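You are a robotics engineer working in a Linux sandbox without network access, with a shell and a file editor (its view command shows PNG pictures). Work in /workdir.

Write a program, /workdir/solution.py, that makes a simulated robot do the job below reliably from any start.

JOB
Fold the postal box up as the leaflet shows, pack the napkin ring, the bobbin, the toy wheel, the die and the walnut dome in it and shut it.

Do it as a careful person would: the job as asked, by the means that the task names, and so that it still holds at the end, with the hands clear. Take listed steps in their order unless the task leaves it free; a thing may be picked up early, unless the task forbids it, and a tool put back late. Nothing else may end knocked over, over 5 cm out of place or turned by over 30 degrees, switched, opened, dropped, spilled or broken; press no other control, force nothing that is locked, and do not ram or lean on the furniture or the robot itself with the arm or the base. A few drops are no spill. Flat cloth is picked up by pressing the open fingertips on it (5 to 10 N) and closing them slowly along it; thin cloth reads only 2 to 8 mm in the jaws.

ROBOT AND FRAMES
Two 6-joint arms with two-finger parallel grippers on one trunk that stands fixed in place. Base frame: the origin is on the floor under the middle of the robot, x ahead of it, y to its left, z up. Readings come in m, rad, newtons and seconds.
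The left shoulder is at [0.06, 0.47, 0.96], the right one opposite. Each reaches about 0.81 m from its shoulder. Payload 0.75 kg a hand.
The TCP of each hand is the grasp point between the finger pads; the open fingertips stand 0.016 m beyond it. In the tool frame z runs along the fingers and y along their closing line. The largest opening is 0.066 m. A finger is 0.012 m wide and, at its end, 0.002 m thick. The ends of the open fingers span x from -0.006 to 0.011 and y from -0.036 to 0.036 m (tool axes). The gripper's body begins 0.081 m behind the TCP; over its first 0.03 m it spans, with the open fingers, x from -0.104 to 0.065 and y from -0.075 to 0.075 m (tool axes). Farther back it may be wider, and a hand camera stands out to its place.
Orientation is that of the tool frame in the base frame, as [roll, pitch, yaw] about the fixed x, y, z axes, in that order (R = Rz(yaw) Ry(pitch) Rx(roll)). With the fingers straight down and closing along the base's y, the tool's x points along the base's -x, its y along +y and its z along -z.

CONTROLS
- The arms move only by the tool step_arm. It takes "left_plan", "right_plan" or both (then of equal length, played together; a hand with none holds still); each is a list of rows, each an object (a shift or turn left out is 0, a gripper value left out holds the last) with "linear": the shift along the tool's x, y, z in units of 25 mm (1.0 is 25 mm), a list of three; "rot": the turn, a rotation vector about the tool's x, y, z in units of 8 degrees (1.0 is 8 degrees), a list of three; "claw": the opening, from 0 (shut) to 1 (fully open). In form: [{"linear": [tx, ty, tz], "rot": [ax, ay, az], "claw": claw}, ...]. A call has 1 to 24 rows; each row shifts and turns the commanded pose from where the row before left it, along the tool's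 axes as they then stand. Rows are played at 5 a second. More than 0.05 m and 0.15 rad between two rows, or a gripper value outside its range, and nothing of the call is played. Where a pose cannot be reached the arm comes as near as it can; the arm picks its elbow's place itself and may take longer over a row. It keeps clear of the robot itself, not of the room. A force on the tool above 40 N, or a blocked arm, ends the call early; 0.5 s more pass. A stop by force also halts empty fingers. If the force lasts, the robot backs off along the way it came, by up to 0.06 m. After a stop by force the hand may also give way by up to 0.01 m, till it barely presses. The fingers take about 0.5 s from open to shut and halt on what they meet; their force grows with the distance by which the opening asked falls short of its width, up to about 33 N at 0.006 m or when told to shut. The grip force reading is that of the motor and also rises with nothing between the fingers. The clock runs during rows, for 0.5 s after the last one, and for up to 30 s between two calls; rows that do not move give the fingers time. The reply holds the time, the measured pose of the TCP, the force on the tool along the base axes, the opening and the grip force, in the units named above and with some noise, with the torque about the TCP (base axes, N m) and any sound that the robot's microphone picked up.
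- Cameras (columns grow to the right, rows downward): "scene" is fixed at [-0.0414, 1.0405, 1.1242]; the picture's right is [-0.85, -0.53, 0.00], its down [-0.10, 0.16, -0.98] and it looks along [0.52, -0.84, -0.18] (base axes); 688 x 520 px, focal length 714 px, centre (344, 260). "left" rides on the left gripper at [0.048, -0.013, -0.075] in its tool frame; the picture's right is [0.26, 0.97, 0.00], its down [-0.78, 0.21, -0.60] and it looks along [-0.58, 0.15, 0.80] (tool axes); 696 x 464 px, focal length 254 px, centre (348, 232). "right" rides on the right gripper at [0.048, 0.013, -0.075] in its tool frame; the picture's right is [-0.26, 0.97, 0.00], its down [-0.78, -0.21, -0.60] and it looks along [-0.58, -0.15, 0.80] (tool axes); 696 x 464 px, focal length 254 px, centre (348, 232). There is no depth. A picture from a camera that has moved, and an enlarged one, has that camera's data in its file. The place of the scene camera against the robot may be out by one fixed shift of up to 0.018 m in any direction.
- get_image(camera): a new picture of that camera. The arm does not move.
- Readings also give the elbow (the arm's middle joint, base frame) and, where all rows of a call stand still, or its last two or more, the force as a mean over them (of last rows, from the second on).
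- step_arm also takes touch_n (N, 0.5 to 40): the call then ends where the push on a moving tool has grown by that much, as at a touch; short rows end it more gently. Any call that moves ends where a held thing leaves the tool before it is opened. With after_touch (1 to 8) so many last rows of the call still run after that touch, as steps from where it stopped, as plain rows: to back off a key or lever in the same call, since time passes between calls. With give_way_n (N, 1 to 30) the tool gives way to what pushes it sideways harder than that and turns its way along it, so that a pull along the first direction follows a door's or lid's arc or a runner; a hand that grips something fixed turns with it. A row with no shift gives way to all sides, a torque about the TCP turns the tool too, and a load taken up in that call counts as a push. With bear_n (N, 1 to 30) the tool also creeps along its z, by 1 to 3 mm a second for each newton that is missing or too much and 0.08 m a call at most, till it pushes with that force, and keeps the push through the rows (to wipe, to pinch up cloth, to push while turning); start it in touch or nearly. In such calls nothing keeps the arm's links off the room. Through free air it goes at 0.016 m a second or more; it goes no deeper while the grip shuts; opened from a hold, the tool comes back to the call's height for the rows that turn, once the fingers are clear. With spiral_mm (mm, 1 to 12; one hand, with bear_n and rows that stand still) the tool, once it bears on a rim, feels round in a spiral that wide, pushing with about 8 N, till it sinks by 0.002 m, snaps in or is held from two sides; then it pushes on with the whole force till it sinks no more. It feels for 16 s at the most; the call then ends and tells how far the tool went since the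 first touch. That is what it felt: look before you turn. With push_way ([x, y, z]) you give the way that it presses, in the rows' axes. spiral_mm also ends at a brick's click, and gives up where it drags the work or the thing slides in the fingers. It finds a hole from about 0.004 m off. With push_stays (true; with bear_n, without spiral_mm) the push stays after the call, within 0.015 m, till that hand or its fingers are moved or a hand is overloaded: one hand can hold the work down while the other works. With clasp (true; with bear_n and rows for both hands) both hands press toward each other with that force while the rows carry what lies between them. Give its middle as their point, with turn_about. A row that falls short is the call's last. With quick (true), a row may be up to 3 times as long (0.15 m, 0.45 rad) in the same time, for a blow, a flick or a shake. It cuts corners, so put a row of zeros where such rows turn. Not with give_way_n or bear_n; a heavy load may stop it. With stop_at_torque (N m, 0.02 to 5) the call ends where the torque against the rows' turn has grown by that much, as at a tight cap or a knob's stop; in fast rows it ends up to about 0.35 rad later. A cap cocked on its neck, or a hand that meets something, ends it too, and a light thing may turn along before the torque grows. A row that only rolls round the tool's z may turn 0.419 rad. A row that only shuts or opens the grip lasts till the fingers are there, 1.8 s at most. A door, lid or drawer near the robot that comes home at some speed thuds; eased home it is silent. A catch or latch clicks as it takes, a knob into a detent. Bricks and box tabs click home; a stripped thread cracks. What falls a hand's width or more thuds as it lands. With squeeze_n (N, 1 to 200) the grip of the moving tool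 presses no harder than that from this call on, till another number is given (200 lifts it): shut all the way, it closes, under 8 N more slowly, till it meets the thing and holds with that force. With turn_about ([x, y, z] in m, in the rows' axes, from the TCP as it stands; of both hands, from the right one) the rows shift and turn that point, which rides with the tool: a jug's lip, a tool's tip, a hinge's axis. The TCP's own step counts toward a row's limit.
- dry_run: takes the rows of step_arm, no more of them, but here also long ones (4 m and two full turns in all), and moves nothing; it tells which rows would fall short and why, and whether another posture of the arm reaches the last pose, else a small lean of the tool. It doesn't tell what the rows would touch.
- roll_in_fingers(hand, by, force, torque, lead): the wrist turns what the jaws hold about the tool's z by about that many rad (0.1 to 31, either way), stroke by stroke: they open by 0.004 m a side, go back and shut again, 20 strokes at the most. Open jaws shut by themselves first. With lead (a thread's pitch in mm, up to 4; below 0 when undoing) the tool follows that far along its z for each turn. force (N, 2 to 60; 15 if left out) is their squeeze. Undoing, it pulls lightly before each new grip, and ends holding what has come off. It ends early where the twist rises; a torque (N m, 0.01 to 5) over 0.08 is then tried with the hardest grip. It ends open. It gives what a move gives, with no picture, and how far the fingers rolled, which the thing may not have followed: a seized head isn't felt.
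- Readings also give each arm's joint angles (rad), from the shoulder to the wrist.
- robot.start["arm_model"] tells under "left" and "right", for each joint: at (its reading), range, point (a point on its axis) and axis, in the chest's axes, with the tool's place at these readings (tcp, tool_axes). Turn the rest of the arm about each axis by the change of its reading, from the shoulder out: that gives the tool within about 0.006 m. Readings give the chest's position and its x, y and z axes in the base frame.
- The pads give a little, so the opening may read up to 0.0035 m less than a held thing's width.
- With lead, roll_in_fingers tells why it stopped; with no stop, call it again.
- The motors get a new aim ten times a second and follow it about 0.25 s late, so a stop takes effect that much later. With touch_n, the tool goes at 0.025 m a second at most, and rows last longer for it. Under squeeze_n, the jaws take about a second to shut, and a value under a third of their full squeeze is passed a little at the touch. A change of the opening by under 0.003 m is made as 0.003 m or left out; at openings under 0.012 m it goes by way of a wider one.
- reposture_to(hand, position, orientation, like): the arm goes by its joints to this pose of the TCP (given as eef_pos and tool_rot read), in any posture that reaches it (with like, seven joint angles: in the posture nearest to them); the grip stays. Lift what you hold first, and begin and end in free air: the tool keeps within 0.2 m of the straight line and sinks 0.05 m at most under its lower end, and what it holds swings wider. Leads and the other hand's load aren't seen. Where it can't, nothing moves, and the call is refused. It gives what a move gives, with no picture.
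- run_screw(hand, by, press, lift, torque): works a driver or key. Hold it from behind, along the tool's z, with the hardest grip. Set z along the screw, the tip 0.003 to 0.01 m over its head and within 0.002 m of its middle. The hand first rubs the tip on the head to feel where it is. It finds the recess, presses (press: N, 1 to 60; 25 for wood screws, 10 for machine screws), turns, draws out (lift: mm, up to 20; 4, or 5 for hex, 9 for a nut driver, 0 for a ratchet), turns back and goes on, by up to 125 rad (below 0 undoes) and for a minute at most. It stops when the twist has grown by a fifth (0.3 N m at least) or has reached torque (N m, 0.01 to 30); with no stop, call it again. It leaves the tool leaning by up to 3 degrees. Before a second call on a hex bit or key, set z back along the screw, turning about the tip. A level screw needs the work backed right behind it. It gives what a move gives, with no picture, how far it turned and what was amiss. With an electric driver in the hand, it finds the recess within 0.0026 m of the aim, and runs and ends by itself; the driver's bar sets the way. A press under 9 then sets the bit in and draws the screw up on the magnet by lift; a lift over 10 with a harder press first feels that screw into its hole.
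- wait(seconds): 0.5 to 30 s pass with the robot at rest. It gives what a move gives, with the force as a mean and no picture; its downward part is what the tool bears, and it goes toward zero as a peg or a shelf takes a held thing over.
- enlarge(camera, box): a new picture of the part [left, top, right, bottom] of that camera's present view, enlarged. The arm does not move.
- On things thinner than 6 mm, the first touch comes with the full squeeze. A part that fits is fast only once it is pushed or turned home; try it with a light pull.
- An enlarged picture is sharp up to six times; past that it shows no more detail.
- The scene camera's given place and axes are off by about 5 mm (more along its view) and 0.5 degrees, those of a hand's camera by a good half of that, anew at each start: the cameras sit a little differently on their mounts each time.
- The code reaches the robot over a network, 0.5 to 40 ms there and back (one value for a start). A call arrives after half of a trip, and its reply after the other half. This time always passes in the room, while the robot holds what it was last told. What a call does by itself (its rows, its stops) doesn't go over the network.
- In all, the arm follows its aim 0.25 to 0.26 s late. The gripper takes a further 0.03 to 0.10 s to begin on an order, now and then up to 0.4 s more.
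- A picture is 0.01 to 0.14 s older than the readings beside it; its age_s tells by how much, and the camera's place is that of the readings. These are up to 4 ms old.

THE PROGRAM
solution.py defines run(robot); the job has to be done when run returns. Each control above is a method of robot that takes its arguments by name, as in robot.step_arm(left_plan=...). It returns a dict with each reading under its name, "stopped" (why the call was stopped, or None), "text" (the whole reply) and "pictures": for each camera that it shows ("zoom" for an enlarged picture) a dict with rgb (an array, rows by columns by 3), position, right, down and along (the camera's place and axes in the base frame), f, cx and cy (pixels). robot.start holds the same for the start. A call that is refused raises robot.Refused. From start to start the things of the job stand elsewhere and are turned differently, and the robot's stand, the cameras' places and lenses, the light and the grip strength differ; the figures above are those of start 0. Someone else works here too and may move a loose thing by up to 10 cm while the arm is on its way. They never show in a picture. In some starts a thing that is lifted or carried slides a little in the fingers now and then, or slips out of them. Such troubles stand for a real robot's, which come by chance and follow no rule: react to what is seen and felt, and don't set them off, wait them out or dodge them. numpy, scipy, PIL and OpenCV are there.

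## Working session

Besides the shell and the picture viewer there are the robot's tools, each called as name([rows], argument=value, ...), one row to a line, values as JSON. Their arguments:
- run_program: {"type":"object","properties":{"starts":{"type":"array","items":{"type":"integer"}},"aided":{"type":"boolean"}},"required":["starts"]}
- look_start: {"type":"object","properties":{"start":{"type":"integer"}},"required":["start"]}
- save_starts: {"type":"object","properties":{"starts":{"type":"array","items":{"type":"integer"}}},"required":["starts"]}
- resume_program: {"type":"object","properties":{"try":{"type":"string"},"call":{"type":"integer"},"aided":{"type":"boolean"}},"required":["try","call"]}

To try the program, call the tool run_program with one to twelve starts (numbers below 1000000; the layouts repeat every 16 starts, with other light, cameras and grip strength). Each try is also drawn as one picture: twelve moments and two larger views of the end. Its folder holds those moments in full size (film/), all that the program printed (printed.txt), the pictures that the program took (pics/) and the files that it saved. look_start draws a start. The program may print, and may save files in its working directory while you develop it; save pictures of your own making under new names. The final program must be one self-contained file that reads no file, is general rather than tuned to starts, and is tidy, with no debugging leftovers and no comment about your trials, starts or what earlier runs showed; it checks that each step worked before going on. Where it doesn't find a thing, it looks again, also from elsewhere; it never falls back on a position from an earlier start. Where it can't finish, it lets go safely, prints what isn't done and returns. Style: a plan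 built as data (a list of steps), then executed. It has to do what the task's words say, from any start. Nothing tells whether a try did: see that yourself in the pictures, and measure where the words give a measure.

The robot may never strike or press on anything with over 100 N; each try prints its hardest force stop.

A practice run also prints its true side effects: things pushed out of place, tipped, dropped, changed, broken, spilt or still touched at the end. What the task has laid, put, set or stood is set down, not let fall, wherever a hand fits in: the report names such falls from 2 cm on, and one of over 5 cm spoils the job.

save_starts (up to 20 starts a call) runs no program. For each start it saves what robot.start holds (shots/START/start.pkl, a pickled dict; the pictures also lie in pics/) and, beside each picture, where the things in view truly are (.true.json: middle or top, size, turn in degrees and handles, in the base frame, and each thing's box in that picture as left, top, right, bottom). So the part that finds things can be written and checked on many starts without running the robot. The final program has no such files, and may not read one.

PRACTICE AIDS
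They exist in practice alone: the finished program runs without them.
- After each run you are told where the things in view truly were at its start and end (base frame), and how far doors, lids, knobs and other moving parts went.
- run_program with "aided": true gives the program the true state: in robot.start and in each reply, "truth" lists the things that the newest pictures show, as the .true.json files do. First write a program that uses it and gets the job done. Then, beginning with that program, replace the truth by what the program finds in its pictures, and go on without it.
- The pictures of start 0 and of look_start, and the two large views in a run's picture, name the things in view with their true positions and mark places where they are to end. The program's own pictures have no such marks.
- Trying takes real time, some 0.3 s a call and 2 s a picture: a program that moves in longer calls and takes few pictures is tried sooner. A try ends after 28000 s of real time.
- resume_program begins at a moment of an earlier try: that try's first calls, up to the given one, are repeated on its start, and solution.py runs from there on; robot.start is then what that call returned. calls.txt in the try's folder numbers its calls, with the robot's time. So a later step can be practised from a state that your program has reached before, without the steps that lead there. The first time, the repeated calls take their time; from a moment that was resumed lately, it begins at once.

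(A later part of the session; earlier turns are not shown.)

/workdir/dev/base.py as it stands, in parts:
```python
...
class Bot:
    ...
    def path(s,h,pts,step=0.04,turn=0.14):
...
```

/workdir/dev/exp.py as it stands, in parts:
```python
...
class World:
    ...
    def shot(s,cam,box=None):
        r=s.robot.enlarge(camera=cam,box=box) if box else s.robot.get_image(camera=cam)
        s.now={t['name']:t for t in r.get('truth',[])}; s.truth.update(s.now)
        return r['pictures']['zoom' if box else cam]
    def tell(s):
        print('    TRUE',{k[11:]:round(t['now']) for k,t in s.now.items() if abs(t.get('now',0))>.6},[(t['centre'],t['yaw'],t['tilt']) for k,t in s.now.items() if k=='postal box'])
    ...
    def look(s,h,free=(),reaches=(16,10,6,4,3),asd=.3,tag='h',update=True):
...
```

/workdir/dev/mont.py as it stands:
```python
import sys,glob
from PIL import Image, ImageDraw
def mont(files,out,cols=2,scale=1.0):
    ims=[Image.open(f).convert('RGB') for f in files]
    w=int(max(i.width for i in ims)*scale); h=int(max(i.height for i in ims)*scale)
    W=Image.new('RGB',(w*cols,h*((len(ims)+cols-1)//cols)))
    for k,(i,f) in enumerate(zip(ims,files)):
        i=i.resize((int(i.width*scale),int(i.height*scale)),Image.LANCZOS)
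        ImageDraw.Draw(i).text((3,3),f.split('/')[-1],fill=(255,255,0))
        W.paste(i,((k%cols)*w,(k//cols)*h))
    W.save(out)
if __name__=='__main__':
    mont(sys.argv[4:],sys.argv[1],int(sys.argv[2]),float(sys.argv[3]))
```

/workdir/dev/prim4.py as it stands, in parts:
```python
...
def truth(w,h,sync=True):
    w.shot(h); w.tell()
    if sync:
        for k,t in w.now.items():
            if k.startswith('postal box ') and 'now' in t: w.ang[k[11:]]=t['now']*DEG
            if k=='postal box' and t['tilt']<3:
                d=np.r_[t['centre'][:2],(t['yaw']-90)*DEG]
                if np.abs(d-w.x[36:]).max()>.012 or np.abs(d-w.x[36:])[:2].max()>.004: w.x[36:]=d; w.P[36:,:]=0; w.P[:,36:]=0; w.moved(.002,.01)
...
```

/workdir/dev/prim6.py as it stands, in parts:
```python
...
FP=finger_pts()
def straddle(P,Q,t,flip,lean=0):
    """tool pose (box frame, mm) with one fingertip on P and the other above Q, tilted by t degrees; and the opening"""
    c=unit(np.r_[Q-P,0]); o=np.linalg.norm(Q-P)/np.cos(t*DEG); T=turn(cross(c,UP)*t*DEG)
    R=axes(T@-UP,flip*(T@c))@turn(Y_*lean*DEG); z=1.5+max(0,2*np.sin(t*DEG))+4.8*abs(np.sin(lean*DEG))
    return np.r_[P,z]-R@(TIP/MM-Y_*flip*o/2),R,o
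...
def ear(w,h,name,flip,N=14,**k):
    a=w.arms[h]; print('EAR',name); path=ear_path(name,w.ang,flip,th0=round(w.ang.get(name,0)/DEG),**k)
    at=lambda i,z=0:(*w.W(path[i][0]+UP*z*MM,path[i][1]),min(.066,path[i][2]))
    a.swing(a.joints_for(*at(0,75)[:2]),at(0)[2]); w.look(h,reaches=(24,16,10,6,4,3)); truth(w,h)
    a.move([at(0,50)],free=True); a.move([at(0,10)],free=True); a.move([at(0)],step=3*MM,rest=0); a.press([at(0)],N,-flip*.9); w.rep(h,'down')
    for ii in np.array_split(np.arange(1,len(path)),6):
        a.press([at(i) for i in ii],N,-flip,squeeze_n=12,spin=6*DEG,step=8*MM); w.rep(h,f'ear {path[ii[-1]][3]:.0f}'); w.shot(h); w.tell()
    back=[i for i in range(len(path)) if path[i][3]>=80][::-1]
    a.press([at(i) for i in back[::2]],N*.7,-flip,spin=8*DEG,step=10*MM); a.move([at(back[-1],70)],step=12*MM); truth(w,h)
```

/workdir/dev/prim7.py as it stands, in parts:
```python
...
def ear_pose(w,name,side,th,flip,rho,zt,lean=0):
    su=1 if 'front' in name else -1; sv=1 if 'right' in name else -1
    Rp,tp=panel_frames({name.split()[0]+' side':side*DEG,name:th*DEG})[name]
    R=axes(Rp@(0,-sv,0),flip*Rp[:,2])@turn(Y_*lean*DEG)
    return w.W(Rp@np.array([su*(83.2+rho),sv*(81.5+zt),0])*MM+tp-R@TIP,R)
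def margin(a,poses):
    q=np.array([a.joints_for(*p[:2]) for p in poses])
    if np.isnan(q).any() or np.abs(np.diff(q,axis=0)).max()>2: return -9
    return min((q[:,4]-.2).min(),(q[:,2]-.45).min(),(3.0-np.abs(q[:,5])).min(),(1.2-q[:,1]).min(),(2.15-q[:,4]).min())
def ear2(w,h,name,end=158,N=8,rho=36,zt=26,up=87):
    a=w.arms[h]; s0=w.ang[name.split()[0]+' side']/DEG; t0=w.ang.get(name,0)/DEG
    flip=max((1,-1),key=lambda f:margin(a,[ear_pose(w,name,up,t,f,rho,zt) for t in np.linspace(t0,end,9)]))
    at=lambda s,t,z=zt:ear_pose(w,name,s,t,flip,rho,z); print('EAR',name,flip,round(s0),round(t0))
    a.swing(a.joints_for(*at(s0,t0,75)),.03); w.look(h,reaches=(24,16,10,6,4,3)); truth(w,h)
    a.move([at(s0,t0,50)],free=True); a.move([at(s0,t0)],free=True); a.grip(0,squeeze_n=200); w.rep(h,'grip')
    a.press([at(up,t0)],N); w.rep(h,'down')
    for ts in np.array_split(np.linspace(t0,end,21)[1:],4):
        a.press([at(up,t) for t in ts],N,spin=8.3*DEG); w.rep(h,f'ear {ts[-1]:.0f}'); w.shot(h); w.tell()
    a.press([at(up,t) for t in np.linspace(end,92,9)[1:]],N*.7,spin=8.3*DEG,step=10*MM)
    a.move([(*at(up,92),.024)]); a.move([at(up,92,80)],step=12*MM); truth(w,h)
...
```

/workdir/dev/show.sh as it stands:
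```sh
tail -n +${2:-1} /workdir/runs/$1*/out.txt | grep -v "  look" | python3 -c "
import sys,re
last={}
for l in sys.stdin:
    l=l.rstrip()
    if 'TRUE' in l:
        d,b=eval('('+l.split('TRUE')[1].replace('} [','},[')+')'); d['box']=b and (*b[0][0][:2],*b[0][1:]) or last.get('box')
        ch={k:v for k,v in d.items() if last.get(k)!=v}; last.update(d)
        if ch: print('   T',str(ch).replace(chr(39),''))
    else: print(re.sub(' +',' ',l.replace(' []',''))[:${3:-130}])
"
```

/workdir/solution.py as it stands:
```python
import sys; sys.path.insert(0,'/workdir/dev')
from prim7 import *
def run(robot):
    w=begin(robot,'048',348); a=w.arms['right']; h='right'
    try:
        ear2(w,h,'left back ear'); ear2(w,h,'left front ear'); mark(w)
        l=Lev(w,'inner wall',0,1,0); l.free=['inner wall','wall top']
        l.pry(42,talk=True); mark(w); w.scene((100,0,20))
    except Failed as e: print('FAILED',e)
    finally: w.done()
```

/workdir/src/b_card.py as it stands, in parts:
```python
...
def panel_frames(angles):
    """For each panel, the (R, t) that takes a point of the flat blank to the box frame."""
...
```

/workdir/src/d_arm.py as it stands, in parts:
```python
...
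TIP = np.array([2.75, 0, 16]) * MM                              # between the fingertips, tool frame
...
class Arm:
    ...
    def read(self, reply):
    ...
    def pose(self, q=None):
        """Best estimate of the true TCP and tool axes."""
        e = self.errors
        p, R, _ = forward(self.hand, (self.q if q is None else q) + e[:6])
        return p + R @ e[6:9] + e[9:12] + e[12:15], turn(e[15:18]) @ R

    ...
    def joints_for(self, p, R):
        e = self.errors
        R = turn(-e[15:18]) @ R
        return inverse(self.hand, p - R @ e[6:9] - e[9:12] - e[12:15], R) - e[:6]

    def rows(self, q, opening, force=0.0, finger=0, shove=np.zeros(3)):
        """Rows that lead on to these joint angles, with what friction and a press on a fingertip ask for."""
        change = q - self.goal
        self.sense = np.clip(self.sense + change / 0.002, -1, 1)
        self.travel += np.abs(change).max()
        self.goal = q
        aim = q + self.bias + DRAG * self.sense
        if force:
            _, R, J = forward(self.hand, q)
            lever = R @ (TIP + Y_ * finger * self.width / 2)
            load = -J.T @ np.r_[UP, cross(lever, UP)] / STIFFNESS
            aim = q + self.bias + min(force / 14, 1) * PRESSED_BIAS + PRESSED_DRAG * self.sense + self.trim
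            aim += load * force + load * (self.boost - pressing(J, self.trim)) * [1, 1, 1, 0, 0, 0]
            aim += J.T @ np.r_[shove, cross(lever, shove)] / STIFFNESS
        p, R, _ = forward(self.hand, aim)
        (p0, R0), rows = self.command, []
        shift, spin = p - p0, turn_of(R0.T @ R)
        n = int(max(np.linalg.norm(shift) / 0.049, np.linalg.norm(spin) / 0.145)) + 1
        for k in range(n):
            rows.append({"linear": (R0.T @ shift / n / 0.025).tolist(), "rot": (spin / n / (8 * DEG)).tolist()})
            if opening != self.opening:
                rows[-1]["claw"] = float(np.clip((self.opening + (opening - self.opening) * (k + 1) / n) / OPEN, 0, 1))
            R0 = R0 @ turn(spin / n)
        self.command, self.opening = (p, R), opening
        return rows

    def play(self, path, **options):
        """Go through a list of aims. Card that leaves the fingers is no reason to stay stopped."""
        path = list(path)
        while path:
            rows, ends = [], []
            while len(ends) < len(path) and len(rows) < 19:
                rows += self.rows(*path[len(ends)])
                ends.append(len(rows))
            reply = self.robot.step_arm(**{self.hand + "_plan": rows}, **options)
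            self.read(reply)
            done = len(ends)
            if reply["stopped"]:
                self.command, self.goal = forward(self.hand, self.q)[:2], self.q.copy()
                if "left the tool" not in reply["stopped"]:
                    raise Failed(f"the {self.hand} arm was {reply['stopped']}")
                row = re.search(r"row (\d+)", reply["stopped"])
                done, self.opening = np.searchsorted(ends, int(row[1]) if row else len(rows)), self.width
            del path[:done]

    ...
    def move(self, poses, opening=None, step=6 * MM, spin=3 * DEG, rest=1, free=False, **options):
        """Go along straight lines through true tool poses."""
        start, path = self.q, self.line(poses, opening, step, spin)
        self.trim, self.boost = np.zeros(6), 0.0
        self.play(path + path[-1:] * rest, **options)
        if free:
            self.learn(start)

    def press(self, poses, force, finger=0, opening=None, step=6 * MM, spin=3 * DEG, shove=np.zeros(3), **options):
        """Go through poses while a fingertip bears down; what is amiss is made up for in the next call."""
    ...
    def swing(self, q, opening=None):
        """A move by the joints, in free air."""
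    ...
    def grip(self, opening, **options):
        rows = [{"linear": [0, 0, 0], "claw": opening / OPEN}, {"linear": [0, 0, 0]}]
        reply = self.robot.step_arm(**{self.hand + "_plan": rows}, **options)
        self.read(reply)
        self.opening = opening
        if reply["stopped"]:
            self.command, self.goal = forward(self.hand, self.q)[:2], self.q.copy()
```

resume_program(try="048_start14", call=348, aided=true)

```text
start 14: the program ran to its end; ended at 430 s after 16 calls; force stops 0; side effects: none; picture: runs/052_start14/film.png
truly, at the start (base frame, m): postal box middle [0.531, -0.196, 0.741], turned -175.0 degrees; napkin ring middle [0.456, 0.033, 0.754], turned -90.0 degrees; postal box inside top [0.531, -0.197, 0.743], turned -175.0 degrees; bobbin middle [0.549, 0.169, 0.756], turned -86.0 degrees; toy wheel middle [0.604, 0.059, 0.75], turned -82.0 degrees; die middle [0.572, 0.23, 0.755], turned -72.0 degrees; walnut dome middle [0.642, 0.137, 0.754], turned -84.0 degrees; postal box right side middle [0.428, -0.205, 0.741], turned to 0.0 degrees (shut 90.0, open 0.0); postal box right front ear middle [0.418, -0.095, 0.741], turned to -0.0 degrees (shut 90.0, open 0.0); postal box right back ear middle [0.438, -0.312, 0.741], turned to 0.0 degrees (shut 90.0, open 0.0); postal box front wall middle [0.521, -0.088, 0.741], turned to -0.0 degrees (shut 90.0, open 0.0); postal box wall top middle [0.519, -0.063, 0.741], turned to 0.0 degrees (shut 90.0, open 0.0); postal box inner wall middle [0.517, -0.039, 0.741], turned to 0.0 degrees (shut 90.0, open 0.0); postal box back wall middle [0.54, -0.304, 0.741], turned to -0.0 degrees (shut 90.0, open 0.0); brass corner pin middle [0.347, 0.433, 0.788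], turned -90.0 degrees; brass corner pin middle [0.299, 0.433, 0.788], turned -90.0 degrees
truly, at the end (base frame, m): postal box middle [0.499, -0.338, 0.742], turned 172.0 degrees; napkin ring middle [0.456, 0.033, 0.754], turned -90.0 degrees; postal box inside top [0.499, -0.34, 0.743], turned 172.0 degrees; bobbin middle [0.549, 0.169, 0.756], turned -86.0 degrees; toy wheel middle [0.604, 0.059, 0.75], turned -82.0 degrees; die middle [0.572, 0.23, 0.755], turned -72.0 degrees; walnut dome middle [0.642, 0.137, 0.754], turned -84.0 degrees; postal box left back ear middle [0.55, -0.437, 0.768], turned to 72.3 degrees (shut 90.0, open 0.0); postal box back wall middle [0.483, -0.445, 0.742], turned to -0.2 degrees (shut 90.0, open 0.0); postal box left side middle [0.586, -0.351, 0.762], turned to 74.5 degrees (shut 90.0, open 0.0); postal box right back ear middle [0.425, -0.416, 0.767], turned to 79.6 degrees (shut 90.0, open 0.0); postal box lid middle [0.468, -0.547, 0.741], turned to 0.2 degrees (shut 90.0, open 0.0); postal box left lid wing middle [0.56, -0.564, 0.742], turned to 0.1 degrees (shut 90.0, open 0.0); postal box right side middle [0.415, -0.325, 0.763], turned to 78.7 degrees (shut 90.0, open 0.0); postal box right lid wing middle [0.375, -0.536, 0.742], turned to 0.0 degrees (shut 90.0, open 0.0); postal box left front ear middle [0.602, -0.242, 0.762], turned to -0.2 degrees (shut 90.0, open 0.0)
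truly, parts that move: postal box right side turns from 90 (shut) to 0 (open) degrees: 0 at the start, 0 to 78.8 on the way, 78.7 at the end; postal box right front ear turns from 90 (shut) to 0 (open) degrees: -0 at the start, -0 to 78.5 on the way, 78.5 at the end; postal box right back ear turns from 90 (shut) to 0 (open) degrees: 0 at the start, 0 to 79.6 on the way, 79.6 at the end; postal box front wall turns from 90 (shut) to 0 (open) degrees: -0 at the start, -0 to 1.3 on the way, 1.3 at the end; postal box wall top turns from 90 (shut) to 0 (open) degrees: 0 at the start, -0.2 to 0 on the way, -0.2 at the end; postal box inner wall turns from 90 (shut) to 0 (open) degrees: 0 at the start, 0 to 0 on the way, 0 at the end; postal box back wall turns from 90 (shut) to 0 (open) degrees: -0 at the start, -1.3 to 1.7 on the way, -0.2 at the end; postal box left side turns from 90 (shut) to 0 (open) degrees: 74.3 at the start, 74.3 to 90.3 on the way, 74.5 at the end
```

```bash
cd /workdir; bash dev/show.sh 052
```

```text
EAR left back ear 1 74 0
   T {left side: 74, right back ear: 80, right side: 79, box: (0.466, -0.364, -169.0, 0)}
grip tip [-119.2 -87.7 23.9] err [-0. 0.7 -1.1] [-0.1 -0. 0.1] F [-0.2 -1. 6.1] T [ 0.21 -0.17 0.06] w 1.8 31.1
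ear 55 tip [-104.7 -54.5 27.3] err [-0.7 0.6 -1.6] [-0.1 -0.1 0.1] F [-1.1 -6.3 -1.9] T [0.18 0.01 0.03] w 1.8 30.5
   T {left back ear: 39, back wall: 1, left side: 88, box: (0.492, -0.34, 175.0, 2)}
ear 109 tip [-73. -51.1 28.2] err [-1.4 -0.7 -1.2] [-0.1 -0.1 0.1] F [-0.5 0.6 -0.9] T [ 0.04 -0.08 0.04] w 1.8 31.0
   T {left back ear: 89, left side: 89, box: (0.5, -0.339, 172.0, 1)}
ear 163 tip [-49.2 -74.7 28.4] err [-0.5 -0.9 1.4] [-0.2 -0.2 -0. ] F [0.5 4.8 2.6] T [-0.11 -0.22 0.01] w 2.1 30.9
   T {left back ear: 143, left side: 90, back wall: -1, front wall: 1, box: (0.499, -0.34, 171.0, 1)}
   T {left back ear: 72, left side: 74, box: (0.499, -0.338, 172.0, 0)}
EAR left front ear -1 74 0
FAILED out of the right arm's reach
```

```bash
cd /workdir; python3 - <<'E'
import re
s=open('src/d_arm.py').read()
s=s.replace("def rows(self, q, opening, force=0.0, finger=0, shove=np.zeros(3)):","def rows(self, q, opening, force=0.0, finger=0, shove=np.zeros(3), quick=False):")
s=s.replace("n = int(max(np.linalg.norm(shift) / 0.049, np.linalg.norm(spin) / 0.145)) + 1","n = int(max(np.linalg.norm(shift) / 0.049, np.linalg.norm(spin) / 0.145) / (3 if quick else 1)) + 1")
s=s.replace("rows += self.rows(*path[len(ends)])","rows += self.rows(*path[len(ends)], quick=options.get(\"quick\"))")
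open('src/d_arm.py','w').write(s)
E
cat >> dev/prim7.py <<'E'
def ear2(w,h,name,end=163,rho=36,zt=25,up=87,side=84,lift=3):
    a=w.arms[h]; s0=w.ang[name.split()[0]+' side']/DEG; t0=w.ang.get(name,0)/DEG
    flip=max((1,-1),key=lambda f:margin(a,[ear_pose(w,name,up,t,f,rho,zt) for t in np.linspace(t0,end,9)]))
    def at(s,t,z=0):
        p,R=ear_pose(w,name,up,t,flip,rho,zt); p2,R2=ear_pose(w,name,s,t,flip,rho,zt)
        return p2+R2@TIP-R@TIP+UP*z*MM,R
    print('EAR',name,flip,round(s0),round(t0))
    a.swing(a.joints_for(*at(s0,t0,45)),.03); w.look(h,reaches=(24,16,10,6,4,3)); truth(w,h)
    a.move([at(s0,t0,22)],free=True); a.move([at(s0,t0)],free=True); a.grip(0,squeeze_n=200); w.rep(h,'grip')
    z=lift+(a.pose()[0]-at(s0,t0)[0])[2]/MM
    a.move([at(side,t0,z)]); w.rep(h,'lift'); w.shot(h); w.tell()
    a.move([at(side,t0+22,z),at(side,t0+44,z)],spin=24*DEG,step=.03,rest=0,quick=True); w.rep(h,'flick'); w.shot(h); w.tell()
    for ts in np.array_split(np.linspace(t0+44,end,16)[1:],2):
        a.move([at(side,t,z) for t in ts],spin=8.3*DEG,step=12*MM,rest=0); w.rep(h,f'ear {ts[-1]:.0f}'); w.shot(h); w.tell()
    a.move([at(side,t,z) for t in np.linspace(ts[-1],92,10)[1:]],spin=8.3*DEG,step=10*MM,rest=0)
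    a.move([(*at(side,92),.024)]); a.move([at(side,92,50)],step=12*MM); truth(w,h)
E
```

```text
(no output)
```

resume_program(try="048_start14", call=348, aided=true)

```text
start 14: the program ran to its end; ended at 430 s after 18 calls; force stops 0; side effects: none; picture: runs/053_start14/film.png
truly, at the start (base frame, m): postal box middle [0.531, -0.196, 0.741], turned -175.0 degrees; napkin ring middle [0.456, 0.033, 0.754], turned -90.0 degrees; postal box inside top [0.531, -0.197, 0.743], turned -175.0 degrees; bobbin middle [0.549, 0.169, 0.756], turned -86.0 degrees; toy wheel middle [0.604, 0.059, 0.75], turned -82.0 degrees; die middle [0.572, 0.23, 0.755], turned -72.0 degrees; walnut dome middle [0.642, 0.137, 0.754], turned -84.0 degrees; postal box right side middle [0.428, -0.205, 0.741], turned to 0.0 degrees (shut 90.0, open 0.0); postal box right front ear middle [0.418, -0.095, 0.741], turned to -0.0 degrees (shut 90.0, open 0.0); postal box right back ear middle [0.438, -0.312, 0.741], turned to 0.0 degrees (shut 90.0, open 0.0); postal box front wall middle [0.521, -0.088, 0.741], turned to -0.0 degrees (shut 90.0, open 0.0); postal box wall top middle [0.519, -0.063, 0.741], turned to 0.0 degrees (shut 90.0, open 0.0); postal box inner wall middle [0.517, -0.039, 0.741], turned to 0.0 degrees (shut 90.0, open 0.0); postal box back wall middle [0.54, -0.304, 0.741], turned to -0.0 degrees (shut 90.0, open 0.0); brass corner pin middle [0.347, 0.433, 0.788], turned -90.0 degrees; brass corner pin middle [0.299, 0.433, 0.788], turned -90.0 degrees
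truly, at the end (base frame, m): postal box middle [0.502, -0.336, 0.742], turned 170.0 degrees; napkin ring middle [0.456, 0.033, 0.754], turned -90.0 degrees; postal box inside top [0.502, -0.337, 0.743], turned 170.0 degrees; bobbin middle [0.549, 0.169, 0.756], turned -86.0 degrees; toy wheel middle [0.604, 0.059, 0.75], turned -82.0 degrees; die middle [0.572, 0.23, 0.755], turned -72.0 degrees; walnut dome middle [0.642, 0.137, 0.754], turned -84.0 degrees; postal box left back ear middle [0.55, -0.437, 0.768], turned to 70.9 degrees (shut 90.0, open 0.0); postal box back wall middle [0.483, -0.442, 0.742], turned to -0.1 degrees (shut 90.0, open 0.0); postal box left side middle [0.588, -0.351, 0.762], turned to 74.5 degrees (shut 90.0, open 0.0); postal box right back ear middle [0.426, -0.411, 0.767], turned to 79.6 degrees (shut 90.0, open 0.0); postal box lid middle [0.465, -0.543, 0.741], turned to 0.1 degrees (shut 90.0, open 0.0); postal box left lid wing middle [0.556, -0.563, 0.742], turned to 0.1 degrees (shut 90.0, open 0.0); postal box right side middle [0.418, -0.32, 0.763], turned to 78.7 degrees (shut 90.0, open 0.0); postal box right lid wing middle [0.372, -0.529, 0.742], turned to 0.1 degrees (shut 90.0, open 0.0); postal box left front ear middle [0.608, -0.243, 0.762], turned to -0.2 degrees (shut 90.0, open 0.0)
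truly, parts that move: postal box right side turns from 90 (shut) to 0 (open) degrees: 0 at the start, 0 to 78.8 on the way, 78.7 at the end; postal box right front ear turns from 90 (shut) to 0 (open) degrees: -0 at the start, -0 to 78.5 on the way, 78.5 at the end; postal box right back ear turns from 90 (shut) to 0 (open) degrees: 0 at the start, 0 to 79.6 on the way, 79.6 at the end; postal box front wall turns from 90 (shut) to 0 (open) degrees: -0 at the start, -0 to 1.6 on the way, 1.6 at the end; postal box wall top turns from 90 (shut) to 0 (open) degrees: 0 at the start, -0.2 to 0 on the way, -0.2 at the end; postal box inner wall turns from 90 (shut) to 0 (open) degrees: 0 at the start, 0 to 0 on the way, 0 at the end; postal box back wall turns from 90 (shut) to 0 (open) degrees: -0 at the start, -1.3 to 1.4 on the way, -0.1 at the end; postal box left side turns from 90 (shut) to 0 (open) degrees: 74.3 at the start, 74.3 to 88.3 on the way, 74.5 at the end
```

```bash
cd /workdir; bash dev/show.sh 053
```

```text
EAR left back ear 1 74 0
   T {left side: 74, right back ear: 80, right side: 79, box: (0.466, -0.364, -169.0, 0)}
grip tip [-119.9 -88.7 24.5] err [-0.7 -0.5 0.3] [-0.2 0.1 0. ] F [-0.1 -0.6 5.2] T [ 0.08 -0.18 0.03] w 1.8 31.1
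lift tip [-119.1 -83.5 24.8] err [ 0.1 0.4 -3.4] [ 0.3 -0. 0. ] F [-0.7 -7.4 -2.1] T [0.17 0.07 0. ] w 1.8 30.5
   T {back wall: 1, left side: 86, box: (0.467, -0.362, -169.0, 1)}
flick tip [-109.8 -59.6 29.2] err [-0.9 -0.5 -1.7] [ 0. -0. 0.] F [-1.8 -6.1 -2.1] T [0.12 0.04 0.07] w 1.8 31.0
   T {left back ear: 28, box: (0.493, -0.339, 175.0, 1)}
ear 108 tip [-73. -50.5 30.9] err [-0.7 -0.5 -0.9] [ 0.2 -0.1 0.1] F [-0. -0.6 -0.7] T [ 0. -0.05 -0.02] w 1.8 30.9
   T {left back ear: 86, left side: 87, box: (0.501, -0.336, 170.0, 1)}
ear 163 tip [-49.5 -74. 30.2] err [-0.7 -0.5 0.9] [ 0.1 -0. 0.2] F [0.2 6.8 0.2] T [-0.13 -0.08 0.06] w 1.8 30.8
   T {left back ear: 141, left side: 88, back wall: -1, front wall: 2, box: (0.501, -0.338, 169.0, 2)}
   T {left back ear: 71, left side: 74, box: (0.502, -0.336, 170.0, 0)}
EAR left front ear -1 74 0
FAILED out of the right arm's reach
```

```bash
cd /workdir; cat > /tmp/t.py <<'E'
import sys; sys.path.insert(0,'/workdir/dev')
from prim7 import *
def path(name,s0,flip,end,rho,pa,T,Rp=4,lean=0,T0=8,step=15):
    su=1 if 'front' in name else -1; sv=1 if 'right' in name else -1; L=55 if su>0 else 49
    H=np.array([83.2*su,81.5*sv]); pol=lambda r,a:H+r*np.array([su*np.cos(a*DEG),-sv*np.sin(a*DEG)])
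    P=pol(L+Rp,pa); out=[]; side=name.split()[0]+' side'
    for th in np.r_[-6,np.arange(0,end,step),end]:
        t=np.interp(th,(40,110),(T0,T)); sg=np.interp(th,(-6,0,20,90,160),(s0,s0,88,s0+4,s0))
        Rq,tp=panel_frames({side:sg*DEG,name:th*DEG})[name]; tp=tp/MM; dl=30
        for k in range(25):
            p,R,o=straddle(P,pol(rho,th-dl),t,flip,lean)
            X=p+np.c_[FP[:,0],flip*(o/2+FP[:,1]),16-FP[:,2]]@R.T; Y=(X-tp)@Rq
            ok=(Y[:,1]*sv<122.4)&(Y[:,0]*su>80); dl+=.5*(Y[ok,2].max()+1.5)/rho/DEG
        c=Y[ok][Y[ok,2].argmax()]; out.append((th,o,th-dl,c[0]*su-83.2,c[1]*sv-81.5))
    return np.array(out)
for name in ('right front ear','right back ear'):
 for rho,pa,T in ((22,50,8),(22,50,20),(25,45,8),(25,45,20),(28,45,20),(25,50,26)):
  for flip in (1,-1):
    r=path(name,70,flip,160,rho,pa,T); print(name[6:10],rho,pa,T,flip,'o',r[[0,-1],1].round(),r[:,1].min().round(),'polar',r[[0,-1],2].round(),'rho_c',r[:,3].round().astype(int),'h',r[-3:,4].round())
E
python3 /tmp/t.py
```

```text
fron 22 50 8 1 o [72. 65.] 38.0 polar [-67. 144.] rho_c [ 0  0 11 12 15 20 13 20 31 46 18 20 21] h [39. 41. 40.]
fron 22 50 8 -1 o [72. 68.] 38.0 polar [-67. 152.] rho_c [-3 -3  4  7  8 10 19 13 27 53 23 25 21] h [40. 40.  9.]
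fron 22 50 20 1 o [72. 77.] 39.0 polar [-67. 168.] rho_c [ 0  0 11 12 15 22 19 31 43 23 23 23 23] h [21. 25. 28.]
fron 22 50 20 -1 o [72. 77.] 40.0 polar [-67. 168.] rho_c [-3 -3  4  7  8 13 26 27 48 23 23 23 23] h [21. 25. 28.]
fron 25 45 8 1 o [69. 69.] 35.0 polar [-57. 146.] rho_c [ 5  6 14 16 19 25 17 26 42 20 23 26 26] h [40. 40. 40.]
fron 25 45 8 -1 o [72. 71.] 35.0 polar [-63. 152.] rho_c [-1 -1  8 10 12 17 12 20 43 25 28 30 25] h [39. 40.  9.]
fron 25 45 20 1 o [69. 80.] 36.0 polar [-57. 167.] rho_c [ 5  6 14 16 20 27 24 39 48 26 27 27 26] h [21. 26. 29.]
fron 25 45 20 -1 o [72. 80.] 35.0 polar [-63. 167.] rho_c [-1 -1  8 10 13 19 20 37 54 26 27 27 26] h [21. 26. 29.]
fron 28 45 20 1 o [67. 83.] 33.0 polar [-48. 167.] rho_c [10 11 17 20 23 31 28 43 52 29 30 30 30] h [21. 26. 29.]
fron 28 45 20 -1 o [69. 83.] 32.0 polar [-51. 167.] rho_c [ 5  5 12 14 17 24 24 43 57 29 30 30 30] h [21. 26. 29.]
fron 25 50 26 1 o [70. 85.] 37.0 polar [-54. 176.] rho_c [ 6  6 14 16 19 27 26 40 35 28 29 28 26] h [30. 36. 40.]
fron 25 50 26 -1 o [72. 85.] 36.0 polar [-59. 176.] rho_c [ 0  0  8 10 13 20 33 39 35 28 28 28 26] h [30. 36. 40.]
back 22 50 8 1 o [66. 62.] 32.0 polar [-66. 151.] rho_c [-3 -3  5  5  6  9 17 13 25 21 24 25 21] h [39. 39.  8.]
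back 22 50 8 -1 o [66. 59.] 32.0 polar [-65. 143.] rho_c [ 1  1 11 12 15 19 13 19 31 16 18 21 22] h [40. 40. 39.]
back 22 50 20 1 o [66. 70.] 34.0 polar [-66. 166.] rho_c [-3 -3  5  5  8 12 24 26 49 22 23 23 23] h [19. 23. 25.]
back 22 50 20 -1 o [66. 70.] 32.0 polar [-65. 166.] rho_c [ 1  1 11 12 15 21 18 31 44 22 23 23 23] h [19. 23. 25.]
back 25 45 8 1 o [65. 65.] 29.0 polar [-59. 152.] rho_c [ 0  0  8 10 12 16 25 18 43 26 29 30 25] h [40. 39.  8.]
back 25 45 8 -1 o [63. 63.] 29.0 polar [-54. 145.] rho_c [ 6  7 14 16 19 24 17 25 43 20 23 26 27] h [39. 39. 39.]
back 25 45 20 1 o [65. 74.] 29.0 polar [-59. 165.] rho_c [ 0  0  8 10 12 18 18 35 55 26 27 27 26] h [19. 23. 26.]
back 25 45 20 -1 o [63. 74.] 30.0 polar [-54. 165.] rho_c [ 6  7 14 16 19 27 23 39 49 26 27 27 26] h [19. 23. 26.]
back 28 45 20 1 o [62. 76.] 26.0 polar [-48. 165.] rho_c [ 6  6 11 13 16 22 22 42 30 29 30 30 30] h [18. 23. 27.]
back 28 45 20 -1 o [61. 76.] 27.0 polar [-46. 165.] rho_c [10 11 17 19 22 30 27 44 26 29 30 30 30] h [18. 23. 27.]
back 25 50 26 1 o [65. 78.] 30.0 polar [-55. 174.] rho_c [ 1  1  9  9 12 19 31 38 34 27 28 28 26] h [26. 32. 36.]
back 25 50 26 -1 o [64. 78.] 31.0 polar [-52. 174.] rho_c [ 6  7 13 16 19 26 25 41 34 27 28 28 26] h [26. 32. 36.]
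```

```bash
cd /workdir; cat >> dev/prim7.py <<'E'
def sweep_poses(name,pa,a0,a1,flip,lean=0,rho=33,r0=33):
    su=1 if 'front' in name else -1; sv=1 if 'right' in name else -1; L=55 if su>0 else 49
    H=np.array([83.2*su,81.5*sv]); pol=lambda r,a:H+r*np.array([su*np.cos(a*DEG),-sv*np.sin(a*DEG)]); P=pol(L+5,pa); out=[]
    for x in np.linspace(a0,a1,int((a1-a0)/7)+2):
        Q=pol(np.interp(x,(a0,a0+25),(r0,rho)),x); p,R,o=straddle(P,Q,np.arctan(7/np.linalg.norm(Q-P))/DEG,flip,lean); out.append((p*MM,R,min(o*MM,OPEN),x))
    return out
def sweep(w,h,name,pa,a0,a1,r0=33,N=14):
    a=w.arms[h]; opts=[(f,l) for l in (0,10,-10,20,-20) for f in (1,-1)]
    score=lambda o:min(.3,margin(a,[w.W(p+UP*z,R) for p,R,_,_ in sweep_poses(name,pa,a0,a1,*o,r0=r0)[::2] for z in (0,)]),margin(a,[w.W(p+UP*.06,R) for p,R,_,_ in sweep_poses(name,pa,a0,a1,*o,r0=r0)[:1]]))-abs(o[1])*.004
    flip,lean=max(opts,key=score); path=sweep_poses(name,pa,a0,a1,flip,lean,r0=r0); print('SWEEP',name,flip,lean,round(score((flip,lean)),2),[round(path[i][2]*1e3) for i in (0,-1)])
    at=lambda i,z=0:(*w.W(path[i][0]+UP*z*MM,path[i][1]),path[i][2])
    a.swing(a.joints_for(*at(0,65)[:2]),at(0)[2]); w.look(h,reaches=(24,16,10,6,4,3)); truth(w,h)
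    a.move([at(0,45)],free=True); a.move([at(0,8)],free=True,step=10*MM); a.move([at(0)],step=4*MM,rest=0); a.press([at(0)],N,-flip); w.rep(h,'down')
    for ii in np.array_split(np.arange(1,len(path)),3):
        a.press([at(i) for i in ii],N,-flip,squeeze_n=200,spin=8*DEG,step=8*MM); w.rep(h,f'ear {path[ii[-1]][3]:.0f}'); w.shot(h); w.tell()
    back=[i for i in range(len(path)) if path[i][3]>=.55*a1-22][::-1]
    a.press([at(i) for i in back[2::2]],N*.8,-flip,spin=8.3*DEG,step=14*MM); a.move([at(back[2::2][-1],65)],step=14*MM); truth(w,h)
def ear3(w,h,name):
    sweep(w,h,name,45,-33,55,r0=37); sweep(w,h,name,78,3,148)
E
sed -i "s/ear2(/ear3(/g" solution.py
```

```text
(no output)
```

resume_program(try="048_start14", call=348, aided=true)

```text
start 14: the program crashed; ended at 412 s after 0 calls; force stops 0; side effects: none; picture: runs/054_start14/film.png
truly, at the start (base frame, m): postal box middle [0.531, -0.196, 0.741], turned -175.0 degrees; napkin ring middle [0.456, 0.033, 0.754], turned -90.0 degrees; postal box inside top [0.531, -0.197, 0.743], turned -175.0 degrees; bobbin middle [0.549, 0.169, 0.756], turned -86.0 degrees; toy wheel middle [0.604, 0.059, 0.75], turned -82.0 degrees; die middle [0.572, 0.23, 0.755], turned -72.0 degrees; walnut dome middle [0.642, 0.137, 0.754], turned -84.0 degrees; postal box right side middle [0.428, -0.205, 0.741], turned to 0.0 degrees (shut 90.0, open 0.0); postal box right front ear middle [0.418, -0.095, 0.741], turned to -0.0 degrees (shut 90.0, open 0.0); postal box right back ear middle [0.438, -0.312, 0.741], turned to 0.0 degrees (shut 90.0, open 0.0); postal box front wall middle [0.521, -0.088, 0.741], turned to -0.0 degrees (shut 90.0, open 0.0); postal box wall top middle [0.519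, -0.063, 0.741], turned to 0.0 degrees (shut 90.0, open 0.0); postal box inner wall middle [0.517, -0.039, 0.741], turned to 0.0 degrees (shut 90.0, open 0.0); postal box back wall middle [0.54, -0.304, 0.741], turned to -0.0 degrees (shut 90.0, open 0.0); brass corner pin middle [0.347, 0.433, 0.788], turned -90.0 degrees; brass corner pin middle [0.299, 0.433, 0.788], turned -90.0 degrees
truly, at the end (base frame, m): postal box middle [0.466, -0.364, 0.741], turned -169.0 degrees; napkin ring middle [0.456, 0.033, 0.754], turned -90.0 degrees; postal box inside top [0.466, -0.365, 0.743], turned -169.0 degrees; bobbin middle [0.549, 0.169, 0.756], turned -86.0 degrees; toy wheel middle [0.604, 0.059, 0.75], turned -82.0 degrees; die middle [0.572, 0.23, 0.755], turned -72.0 degrees; walnut dome middle [0.642, 0.137, 0.754], turned -84.0 degrees; postal box left side middle [0.552, -0.347, 0.762], turned to 74.3 degrees (shut 90.0, open 0.0); postal box left back ear middle [0.572, -0.453, 0.762], turned to 0.3 degrees (shut 90.0, open 0.0); postal box left front ear middle [0.531, -0.239, 0.762], turned to -0.2 degrees (shut 90.0, open 0.0); postal box back wall middle [0.486, -0.47, 0.742], turned to 0.1 degrees (shut 90.0, open 0.0); postal box front wall middle [0.445, -0.257, 0.742], turned to 0.5 degrees (shut 90.0, open 0.0); postal box right back ear middle [0.421, -0.461, 0.767], turned to 79.6 degrees (shut 90.0, open 0.0); postal box wall top middle [0.441, -0.233, 0.742], turned to -0.2 degrees (shut 90.0, open 0.0); postal box right front ear middle [0.391, -0.288, 0.768], turned to 78.5 degrees (shut 90.0, open 0.0); postal box right side middle [0.382, -0.38, 0.763], turned to 78.8 degrees (shut 90.0, open 0.0)
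truly, parts that move: postal box right side turns from 90 (shut) to 0 (open) degrees: 0 at the start, 0 to 78.8 on the way, 78.8 at the end; postal box right front ear turns from 90 (shut) to 0 (open) degrees: -0 at the start, -0 to 78.5 on the way, 78.5 at the end; postal box right back ear turns from 90 (shut) to 0 (open) degrees: 0 at the start, 0 to 79.6 on the way, 79.6 at the end; postal box front wall turns from 90 (shut) to 0 (open) degrees: -0 at the start, -0 to 0.5 on the way, 0.5 at the end; postal box wall top turns from 90 (shut) to 0 (open) degrees: 0 at the start, -0.2 to 0 on the way, -0.2 at the end; postal box inner wall turns from 90 (shut) to 0 (open) degrees: 0 at the start, 0 to 0 on the way, 0 at the end; postal box back wall turns from 90 (shut) to 0 (open) degrees: -0 at the start, -0 to 0.1 on the way, 0.1 at the end; postal box left side turns from 90 (shut) to 0 (open) degrees: 74.3 at the start, 74.3 to 74.3 on the way, 74.3 at the end
Traceback (most recent call last):
  File "solution.py", line 6, in run
    ear3(w,h,'left back ear'); ear3(w,h,'left front ear'); mark(w)
    ~~~~^^^^^^^^^^^^^^^^^^^^^
  File "/workdir/dev/prim7.py", line 122, in ear3
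    sweep(w,h,name,45,-33,55,r0=37); sweep(w,h,name,78,3,148)
    ~~~~~^^^^^^^^^^^^^^^^^^^^^^^^^^
  File "/workdir/dev/prim7.py", line 113, in sweep
    flip,lean=max(opts,key=score); path=sweep_poses(name,pa,a0,a1,flip,lean,r0=r0); print('SWEEP',name,flip,lean,round(score((flip,lean)),2),[round(path[i][2]*1e3) for i in (0,-1)])
              ~~~^^^^^^^^^^^^^^^^
  File "/workdir/dev/prim7.py", line 112, in <lambda>
    score=lambda o:min(.3,margin(a,[w.W(p+UP*z,R) for p,R,_,_ in sweep_poses(name,pa,a0,a1,*o,r0=r0)[::2] for z in (0,)]),margin(a,[w.W(p+UP*.06,R) for p,R,_,_ in sweep_poses(name,pa,a0,a1,*o,r0=r0)[:1]]))-abs(o[1])*.004
                                                                                                                          ~~~~~~^^^^^^^^^^^^^^^^^^^^^^^^^^^^^^^^^^^^^^^^^^^^^^^^^^^^^^^^^^^^^^^^^^^^^^^^^^^^
  File "/workdir/dev/prim7.py", line 9, in margin
    if np.isnan(q).any() or np.abs(np.diff(q,axis=0)).max()>2: return -9
                            ~~~~~~~~~~~~~~~~~~~~~~~~~~~~~^^
ValueError: zero-size array to reduction operation maximum which has no identity
```

```bash
cd /workdir; bash dev/show.sh 054
```

```text
(no output)
```

```bash
cd /workdir; sed -i 's/np.abs(np.diff(q,axis=0)).max()>2/np.abs(np.diff(q,axis=0)).max(initial=0)>2/' dev/prim7.py
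cat > dev/dry.py <<'E'
"""runs solution.py against an ideal arm with no pictures, to catch slips of the pen and poses out of reach"""
import sys,os,pickle,runpy; sys.path.insert(0,'/workdir/dev')
import exp,numpy as np
from exp import *
def play(self,path,**o):
    for x in path:
        assert not np.isnan(x[0]).any(),'nan'
        self.rows(*x)
    self.q=self.goal.copy(); self.width=max(self.opening,.002); self.squeeze=12; self.force=np.array([0,0,path[-1][2] if len(path[-1])>2 else 0])
Arm.play=play
def grip(self,o,**k): self.opening=o; self.squeeze=12
Arm.grip=grip
def shot(s,*a,**k): s.now={}
World.look=World.scene=World.shot=shot; World.tell=lambda s:None
class R:
    Refused=Exception
    def __getattr__(s,k): return lambda **o:None
R.start=pickle.load(open(f'/workdir/shots/14/start.pkl','rb'))
os.chdir('/tmp'); so=sys.stdout
runpy.run_path('/workdir/solution.py')['run'](R()); sys.stdout=so
print(''.join(l[:110].rstrip()+'\n' for l in open('out.txt') if l[:2].isupper()))
E
python3 dev/dry.py
```

```text
SWEEP left back ear 1 0 0.3 [59, 23]
SWEEP left back ear 1 10 0.26 [56, 53]
SWEEP left front ear -1 0 0.3 [64, 29]
SWEEP left front ear -1 0 0.3 [61, 58]
MARK 348
PRY inner wall 0 42
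LOST
MARK 348
```

resume_program(try="048_start14", call=348, aided=true)

```text
start 14: the program ran to its end; ended at 479 s after 53 calls; force stops 0; side effects: post box on the floor; picture: runs/055_start14/film.png
truly, at the start (base frame, m): postal box middle [0.531, -0.196, 0.741], turned -175.0 degrees; napkin ring middle [0.456, 0.033, 0.754], turned -90.0 degrees; postal box inside top [0.531, -0.197, 0.743], turned -175.0 degrees; bobbin middle [0.549, 0.169, 0.756], turned -86.0 degrees; toy wheel middle [0.604, 0.059, 0.75], turned -82.0 degrees; die middle [0.572, 0.23, 0.755], turned -72.0 degrees; walnut dome middle [0.642, 0.137, 0.754], turned -84.0 degrees; postal box right side middle [0.428, -0.205, 0.741], turned to 0.0 degrees (shut 90.0, open 0.0); postal box right front ear middle [0.418, -0.095, 0.741], turned to -0.0 degrees (shut 90.0, open 0.0); postal box right back ear middle [0.438, -0.312, 0.741], turned to 0.0 degrees (shut 90.0, open 0.0); postal box front wall middle [0.521, -0.088, 0.741], turned to -0.0 degrees (shut 90.0, open 0.0); postal box wall top middle [0.519, -0.063, 0.741], turned to 0.0 degrees (shut 90.0, open 0.0); postal box inner wall middle [0.517, -0.039, 0.741], turned to 0.0 degrees (shut 90.0, open 0.0); postal box back wall middle [0.54, -0.304, 0.741], turned to -0.0 degrees (shut 90.0, open 0.0); brass corner pin middle [0.347, 0.433, 0.788], turned -90.0 degrees; brass corner pin middle [0.299, 0.433, 0.788], turned -90.0 degrees
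truly, at the end (base frame, m): postal box middle [0.546, -0.119, 0.002], turned 97.0 degrees; napkin ring middle [0.456, 0.033, 0.754], turned -90.0 degrees; bobbin middle [0.549, 0.169, 0.756], turned -86.0 degrees; die middle [0.572, 0.23, 0.755], turned -72.0 degrees; walnut dome middle [0.642, 0.137, 0.754], turned -84.0 degrees; brass corner pin middle [0.347, 0.433, 0.788], turned -90.0 degrees; brass corner pin middle [0.299, 0.433, 0.788], turned -90.0 degrees; leaflet middle [0.795, -0.18, 0.873], turned -88.0 degrees; brass corner pin middle [0.347, 0.481, 0.788], turned -90.0 degrees; brass corner pin middle [0.299, 0.481, 0.788], turned -90.0 degrees; drilled pin block middle [0.323, 0.457, 0.758], turned -90.0 degrees; walnut bay lid middle [0.46, 0.468, 0.756], turned -90.0 degrees; pine bay lid middle [0.546, 0.468, 0.756], turned -90.0 degrees
truly, parts that move: postal box right side turns from 90 (shut) to 0 (open) degrees: 0 at the start, 0 to 78.8 on the way, 78.7 at the end; postal box right front ear turns from 90 (shut) to 0 (open) degrees: -0 at the start, -0 to 78.5 on the way, 78.4 at the end; postal box right back ear turns from 90 (shut) to 0 (open) degrees: 0 at the start, 0 to 79.6 on the way, 79.6 at the end; postal box front wall turns from 90 (shut) to 0 (open) degrees: -0 at the start, -5 to 0.5 on the way, -0 at the end; postal box wall top turns from 90 (shut) to 0 (open) degrees: 0 at the start, -0.2 to 3.9 on the way, -0 at the end; postal box inner wall turns from 90 (shut) to 0 (open) degrees: 0 at the start, 0 to 0.8 on the way, 0.5 at the end; postal box back wall turns from 90 (shut) to 0 (open) degrees: -0 at the start, -6.2 to 0.1 on the way, -0.1 at the end; postal box left side turns from 90 (shut) to 0 (open) degrees: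 74.3 at the start, 69.5 to 105.6 on the way, 79.2 at the end
```

```bash
cd /workdir; bash dev/show.sh 055 1 105
```

```text
SWEEP left back ear 1 0 0.3 [59, 23]
   T {left side: 74, right back ear: 80, right side: 79, box: (0.466, -0.364, -169.0, 0)}
down tip [-118.6 -71. 4.3] err [-0.8 1.5 -0.9] [ 0.2 -0.1 -0.1] F [ 0.1 6.6 18.4] T [0.58 0.04 0.06] w 58
ear 1 tip [-119. -65.4 4.6] err [-0.1 -3.2 -0.7] [-0.4 0.1 -0.4] F [-0.9 -3.8 12.3] T [ 0.45 -0.03 -0.06]
   T {left back ear: 16, left side: 92, box: (0.47, -0.362, -169.0, 0)}
ear 28 tip [-117.3 -58.8 6.1] err [-0.4 -3.9 0.5] [-0.6 -0.1 -1.2] F [-1.9 -8.7 13.1] T [ 0.18 -0.06 -0.2
   T {left back ear: 26, back wall: -6, lid: 5, left side: 106, box: (0.465, -0.363, -168.0, 1)}
ear 55 tip [-111.8 -48.4 5.3] err [-0.2 0.5 -0.3] [ 0.1 -0.3 -0.8] F [-0.7 -2.6 15. ] T [-0.02 -0.09 -0.2
   T {left back ear: 29, back wall: -5, lid: 4, left side: 103, box: (0.436, -0.371, -161.0, 1)}
   T {left back ear: 13, left side: 74, box: (0.432, -0.37, -161.0, 0)}
SWEEP left back ear 1 10 0.26 [56, 53]
down tip [-103.9 -53.7 4.6] err [ 1.4 0.5 -1.5] [ 0. -0.1 0.2] F [ 1.4 3. 14.6] T [ 0.49 -0.25 0.03] w 56
ear 51 tip [-98.9 -44.6 4.9] err [ 0.2 -2.4 -1.4] [-0.1 -0. 0.3] F [-0.9 -4.4 11.5] T [ 0.27 -0.08 0.01] 
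   T {left back ear: 9, left side: 70, box: (0.438, -0.37, -161.0, 0)}
ear 100 tip [-85.1 -34.6 4.6] err [ 0.9 4. -1.7] [ 0.9 -0.1 -0.3] F [ 3.7 7.4 20.6] T [ 0.15 0.17 -0.13] 
   T {right front ear: 78}
ear 148 tip [-75.7 -45.2 4.5] err [-0.8 1.1 -1.6] [ 0.3 0. -0.3] F [ 3.4 10.3 18.7] T [ 0.31 0.33 -0.15] 
   T {box: (0.44, -0.371, -161.0, 0)}
   T {box: (0.442, -0.37, -161.0, 0)}
SWEEP left front ear -1 0 0.3 [64, 29]
down tip [120.4 -70.7 4.6] err [ 0.4 -0.3 -0.7] [-0.1 -0.1 -0.2] F [-0.1 2.1 15.3] T [ 0.46 -0.05 0.04] w
ear 1 tip [121.5 -62.5 4.5] err [ 0.6 -2.4 -0.8] [-0.2 0. 0.2] F [ 0.2 -3.7 14.7] T [ 0.5 -0.04 0.08] w 4
   T {left front ear: 13, left side: 90, box: (0.443, -0.369, -161.0, 0)}
ear 28 tip [120. -55.9 5.3] err [ 0.9 -3.2 -0.1] [-0.5 -0.2 0.7] F [ 1.6 -7.3 11. ] T [0.12 0.01 0.21] w 
   T {left front ear: 23, wall top: 3, front wall: -4, left side: 103, box: (0.436, -0.371, -163.0, 1)}
ear 55 tip [111.7 -45.3 5.1] err [-2. 1.5 -0.4] [0.3 0.5 0.9] F [-1.9 -0.5 19.7] T [0.1 0.05 0.34] w 29.2
   T {left front ear: 26, wall top: 4, front wall: -5, inner wall: 1, box: (0.389, -0.372, -179.0, 1)}
   T {box: (0.451, -0.13, 90.0, 40)}
SWEEP left front ear -1 0 0.27 [61, 58]
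   T {box: (0.546, -0.119, 97.0, 0)}
FAILED out of the right arm's reach
```

```bash
cd /workdir; bash dev/show.sh 047 1 130 | tail -22; cat runs/047*/solution.py | tail -5; grep -n "hold" runs/04[0-6]*/solution.py | head
```

```text
ROLL right side 31 125
   T {right side: 31, box: (0.528, -0.337, -172.0, 0)}
 press: in -23.5 -0.2 al -0.2 out 42.4 -0.2 F 1 -0 18 T 0.47 w 66.0 S 0 e 0.0 b 0
 8 56 o 47.2 phi 58.3: in -22.8 -0.3 al -0.3 out 26.2 9.7 F 6 -0 24 T -0.71 w 49.5 S 6 e 0.2 b 1
 19 74 o 41.8 phi 79.1: in -22.8 -0.2 al -0.3 out 17.1 16.2 F 10 -1 28 T -0.68 w 42.1 S 0 e 0.2 b 0
 29 90 o 36.4 phi 94.9: in -23.3 0.2 al -0.1 out 8.9 21.0 F 14 -3 28 T -0.43 w 36.8 S 0 e 0.4 b -1
 40 105 o 30.9 phi 110.4: in -24.5 0.5 al -0.2 out -0.8 22.9 F 18 -2 27 T -0.18 w 30.6 S 0 e 0.8 b -1
 40 115 o 23.7 phi 121.4: in -24.8 0.6 al -0.0 out -7.6 17.8 F 16 -2 26 T -0.05 w 22.3 S 0 e 0.6 b -1
 40 125 o 16.5 phi 136.2: in -24.6 0.5 al 0.0 out -12.1 13.8 F 11 -1 24 T 0.10 w 16.1 S 5 e 0.4 b -0
   T {right side: 70, right back ear: -1, right front ear: -1, box: (0.531, -0.336, -172.0, 0)}
MARK 170
ROLL right side 70 141
 press: in -44.8 -0.7 al -0.7 out 20.1 -0.5 F 2 -2 19 T 0.48 w 64.9 S 0 e 0.2 b -0
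 8 81 o 51.3 phi 83.7: in -43.5 -0.6 al -0.7 out 7.3 9.5 F 3 -2 22 T -0.77 w 51.3 S 1 e 0.2 b 2
 19 90 o 51.3 phi 94.5: in -43.7 -0.8 al -0.6 out 3.7 18.0 F 9 -3 26 T -0.65 w 49.9 S 0 e 0.3 b 2
 29 98 o 50.5 phi 102.8: in -44.1 -0.4 al -0.6 out -1.3 26.2 F 13 -4 29 T -0.49 w 48.8 S 0 e 0.5 b 1
 40 105 o 48.5 phi 109.9: in -45.1 -0.3 al -0.2 out -8.3 33.2 F 17 -4 27 T -0.27 w 47.8 S 0 e 0.5 b 0
 40 123 o 35.3 phi 130.0: in -44.5 -0.3 al 0.1 out -19.1 23.6 F 13 -2 28 T -0.13 w 32.9 S 0 e 0.5 b -1
 40 141 o 25.5 phi 142.2: in -43.8 0.2 al 0.2 out -24.2 19.5 F 11 -4 25 T 0.09 w 25.5 S 5 e 0.1 b 0
   T {right side: 79, right back ear: -2, right front ear: -2, box: (0.537, -0.333, -172.0, 0)}
MARK 195
MARK 195
    w=begin(robot,'046',146); a=w.arms['right']; h='right'
    try:
        Lev(w,'right side',0,1,0).ladder(141,2); mark(w)
    except Failed as e: print('FAILED',e)
    finally: w.done()
```

```bash
cd /workdir; tail -22 runs/048*/out.txt | grep TRUE | sed "s/.*'left side': \([0-9]*\).*} /\1 /"; ls runs/048*/pics | tail -12; tail -12 runs/048*/calls.txt | cut -c1-150
```

```text
66 [([0.479, -0.358, 0.741], -171.0, 0)]
66 [([0.479, -0.358, 0.741], -171.0, 0)]
66 [([0.479, -0.358, 0.741], -171.0, 0)]
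74 [([0.466, -0.364, 0.741], -169.0, 0)]
378_right.json
378_right.png
380_right.json
380_right.png
382_right.json
382_right.png
384_right.json
384_right.png
387_right.json
387_right.png
391_right.json
391_right.png
337 400.6 s get_image
338 402.0 s step_arm
339 402.0 s get_image
340 403.6 s step_arm
341 403.6 s get_image
342 405.6 s step_arm
343 406.4 s step_arm
344 406.4 s get_image
345 408.1 s step_arm
346 409.3 s step_arm
347 412.0 s step_arm
348 412.0 s get_image
```

```bash
cd /workdir; python3 dev/mont.py /tmp/m.png 2 0.7 runs/048*/pics/{382,384,387,391}_right.png; grep -n -i "stop\|left the" runs/048*/printed.txt runs/048*/calls.txt | head
```

```text
(no output)
```

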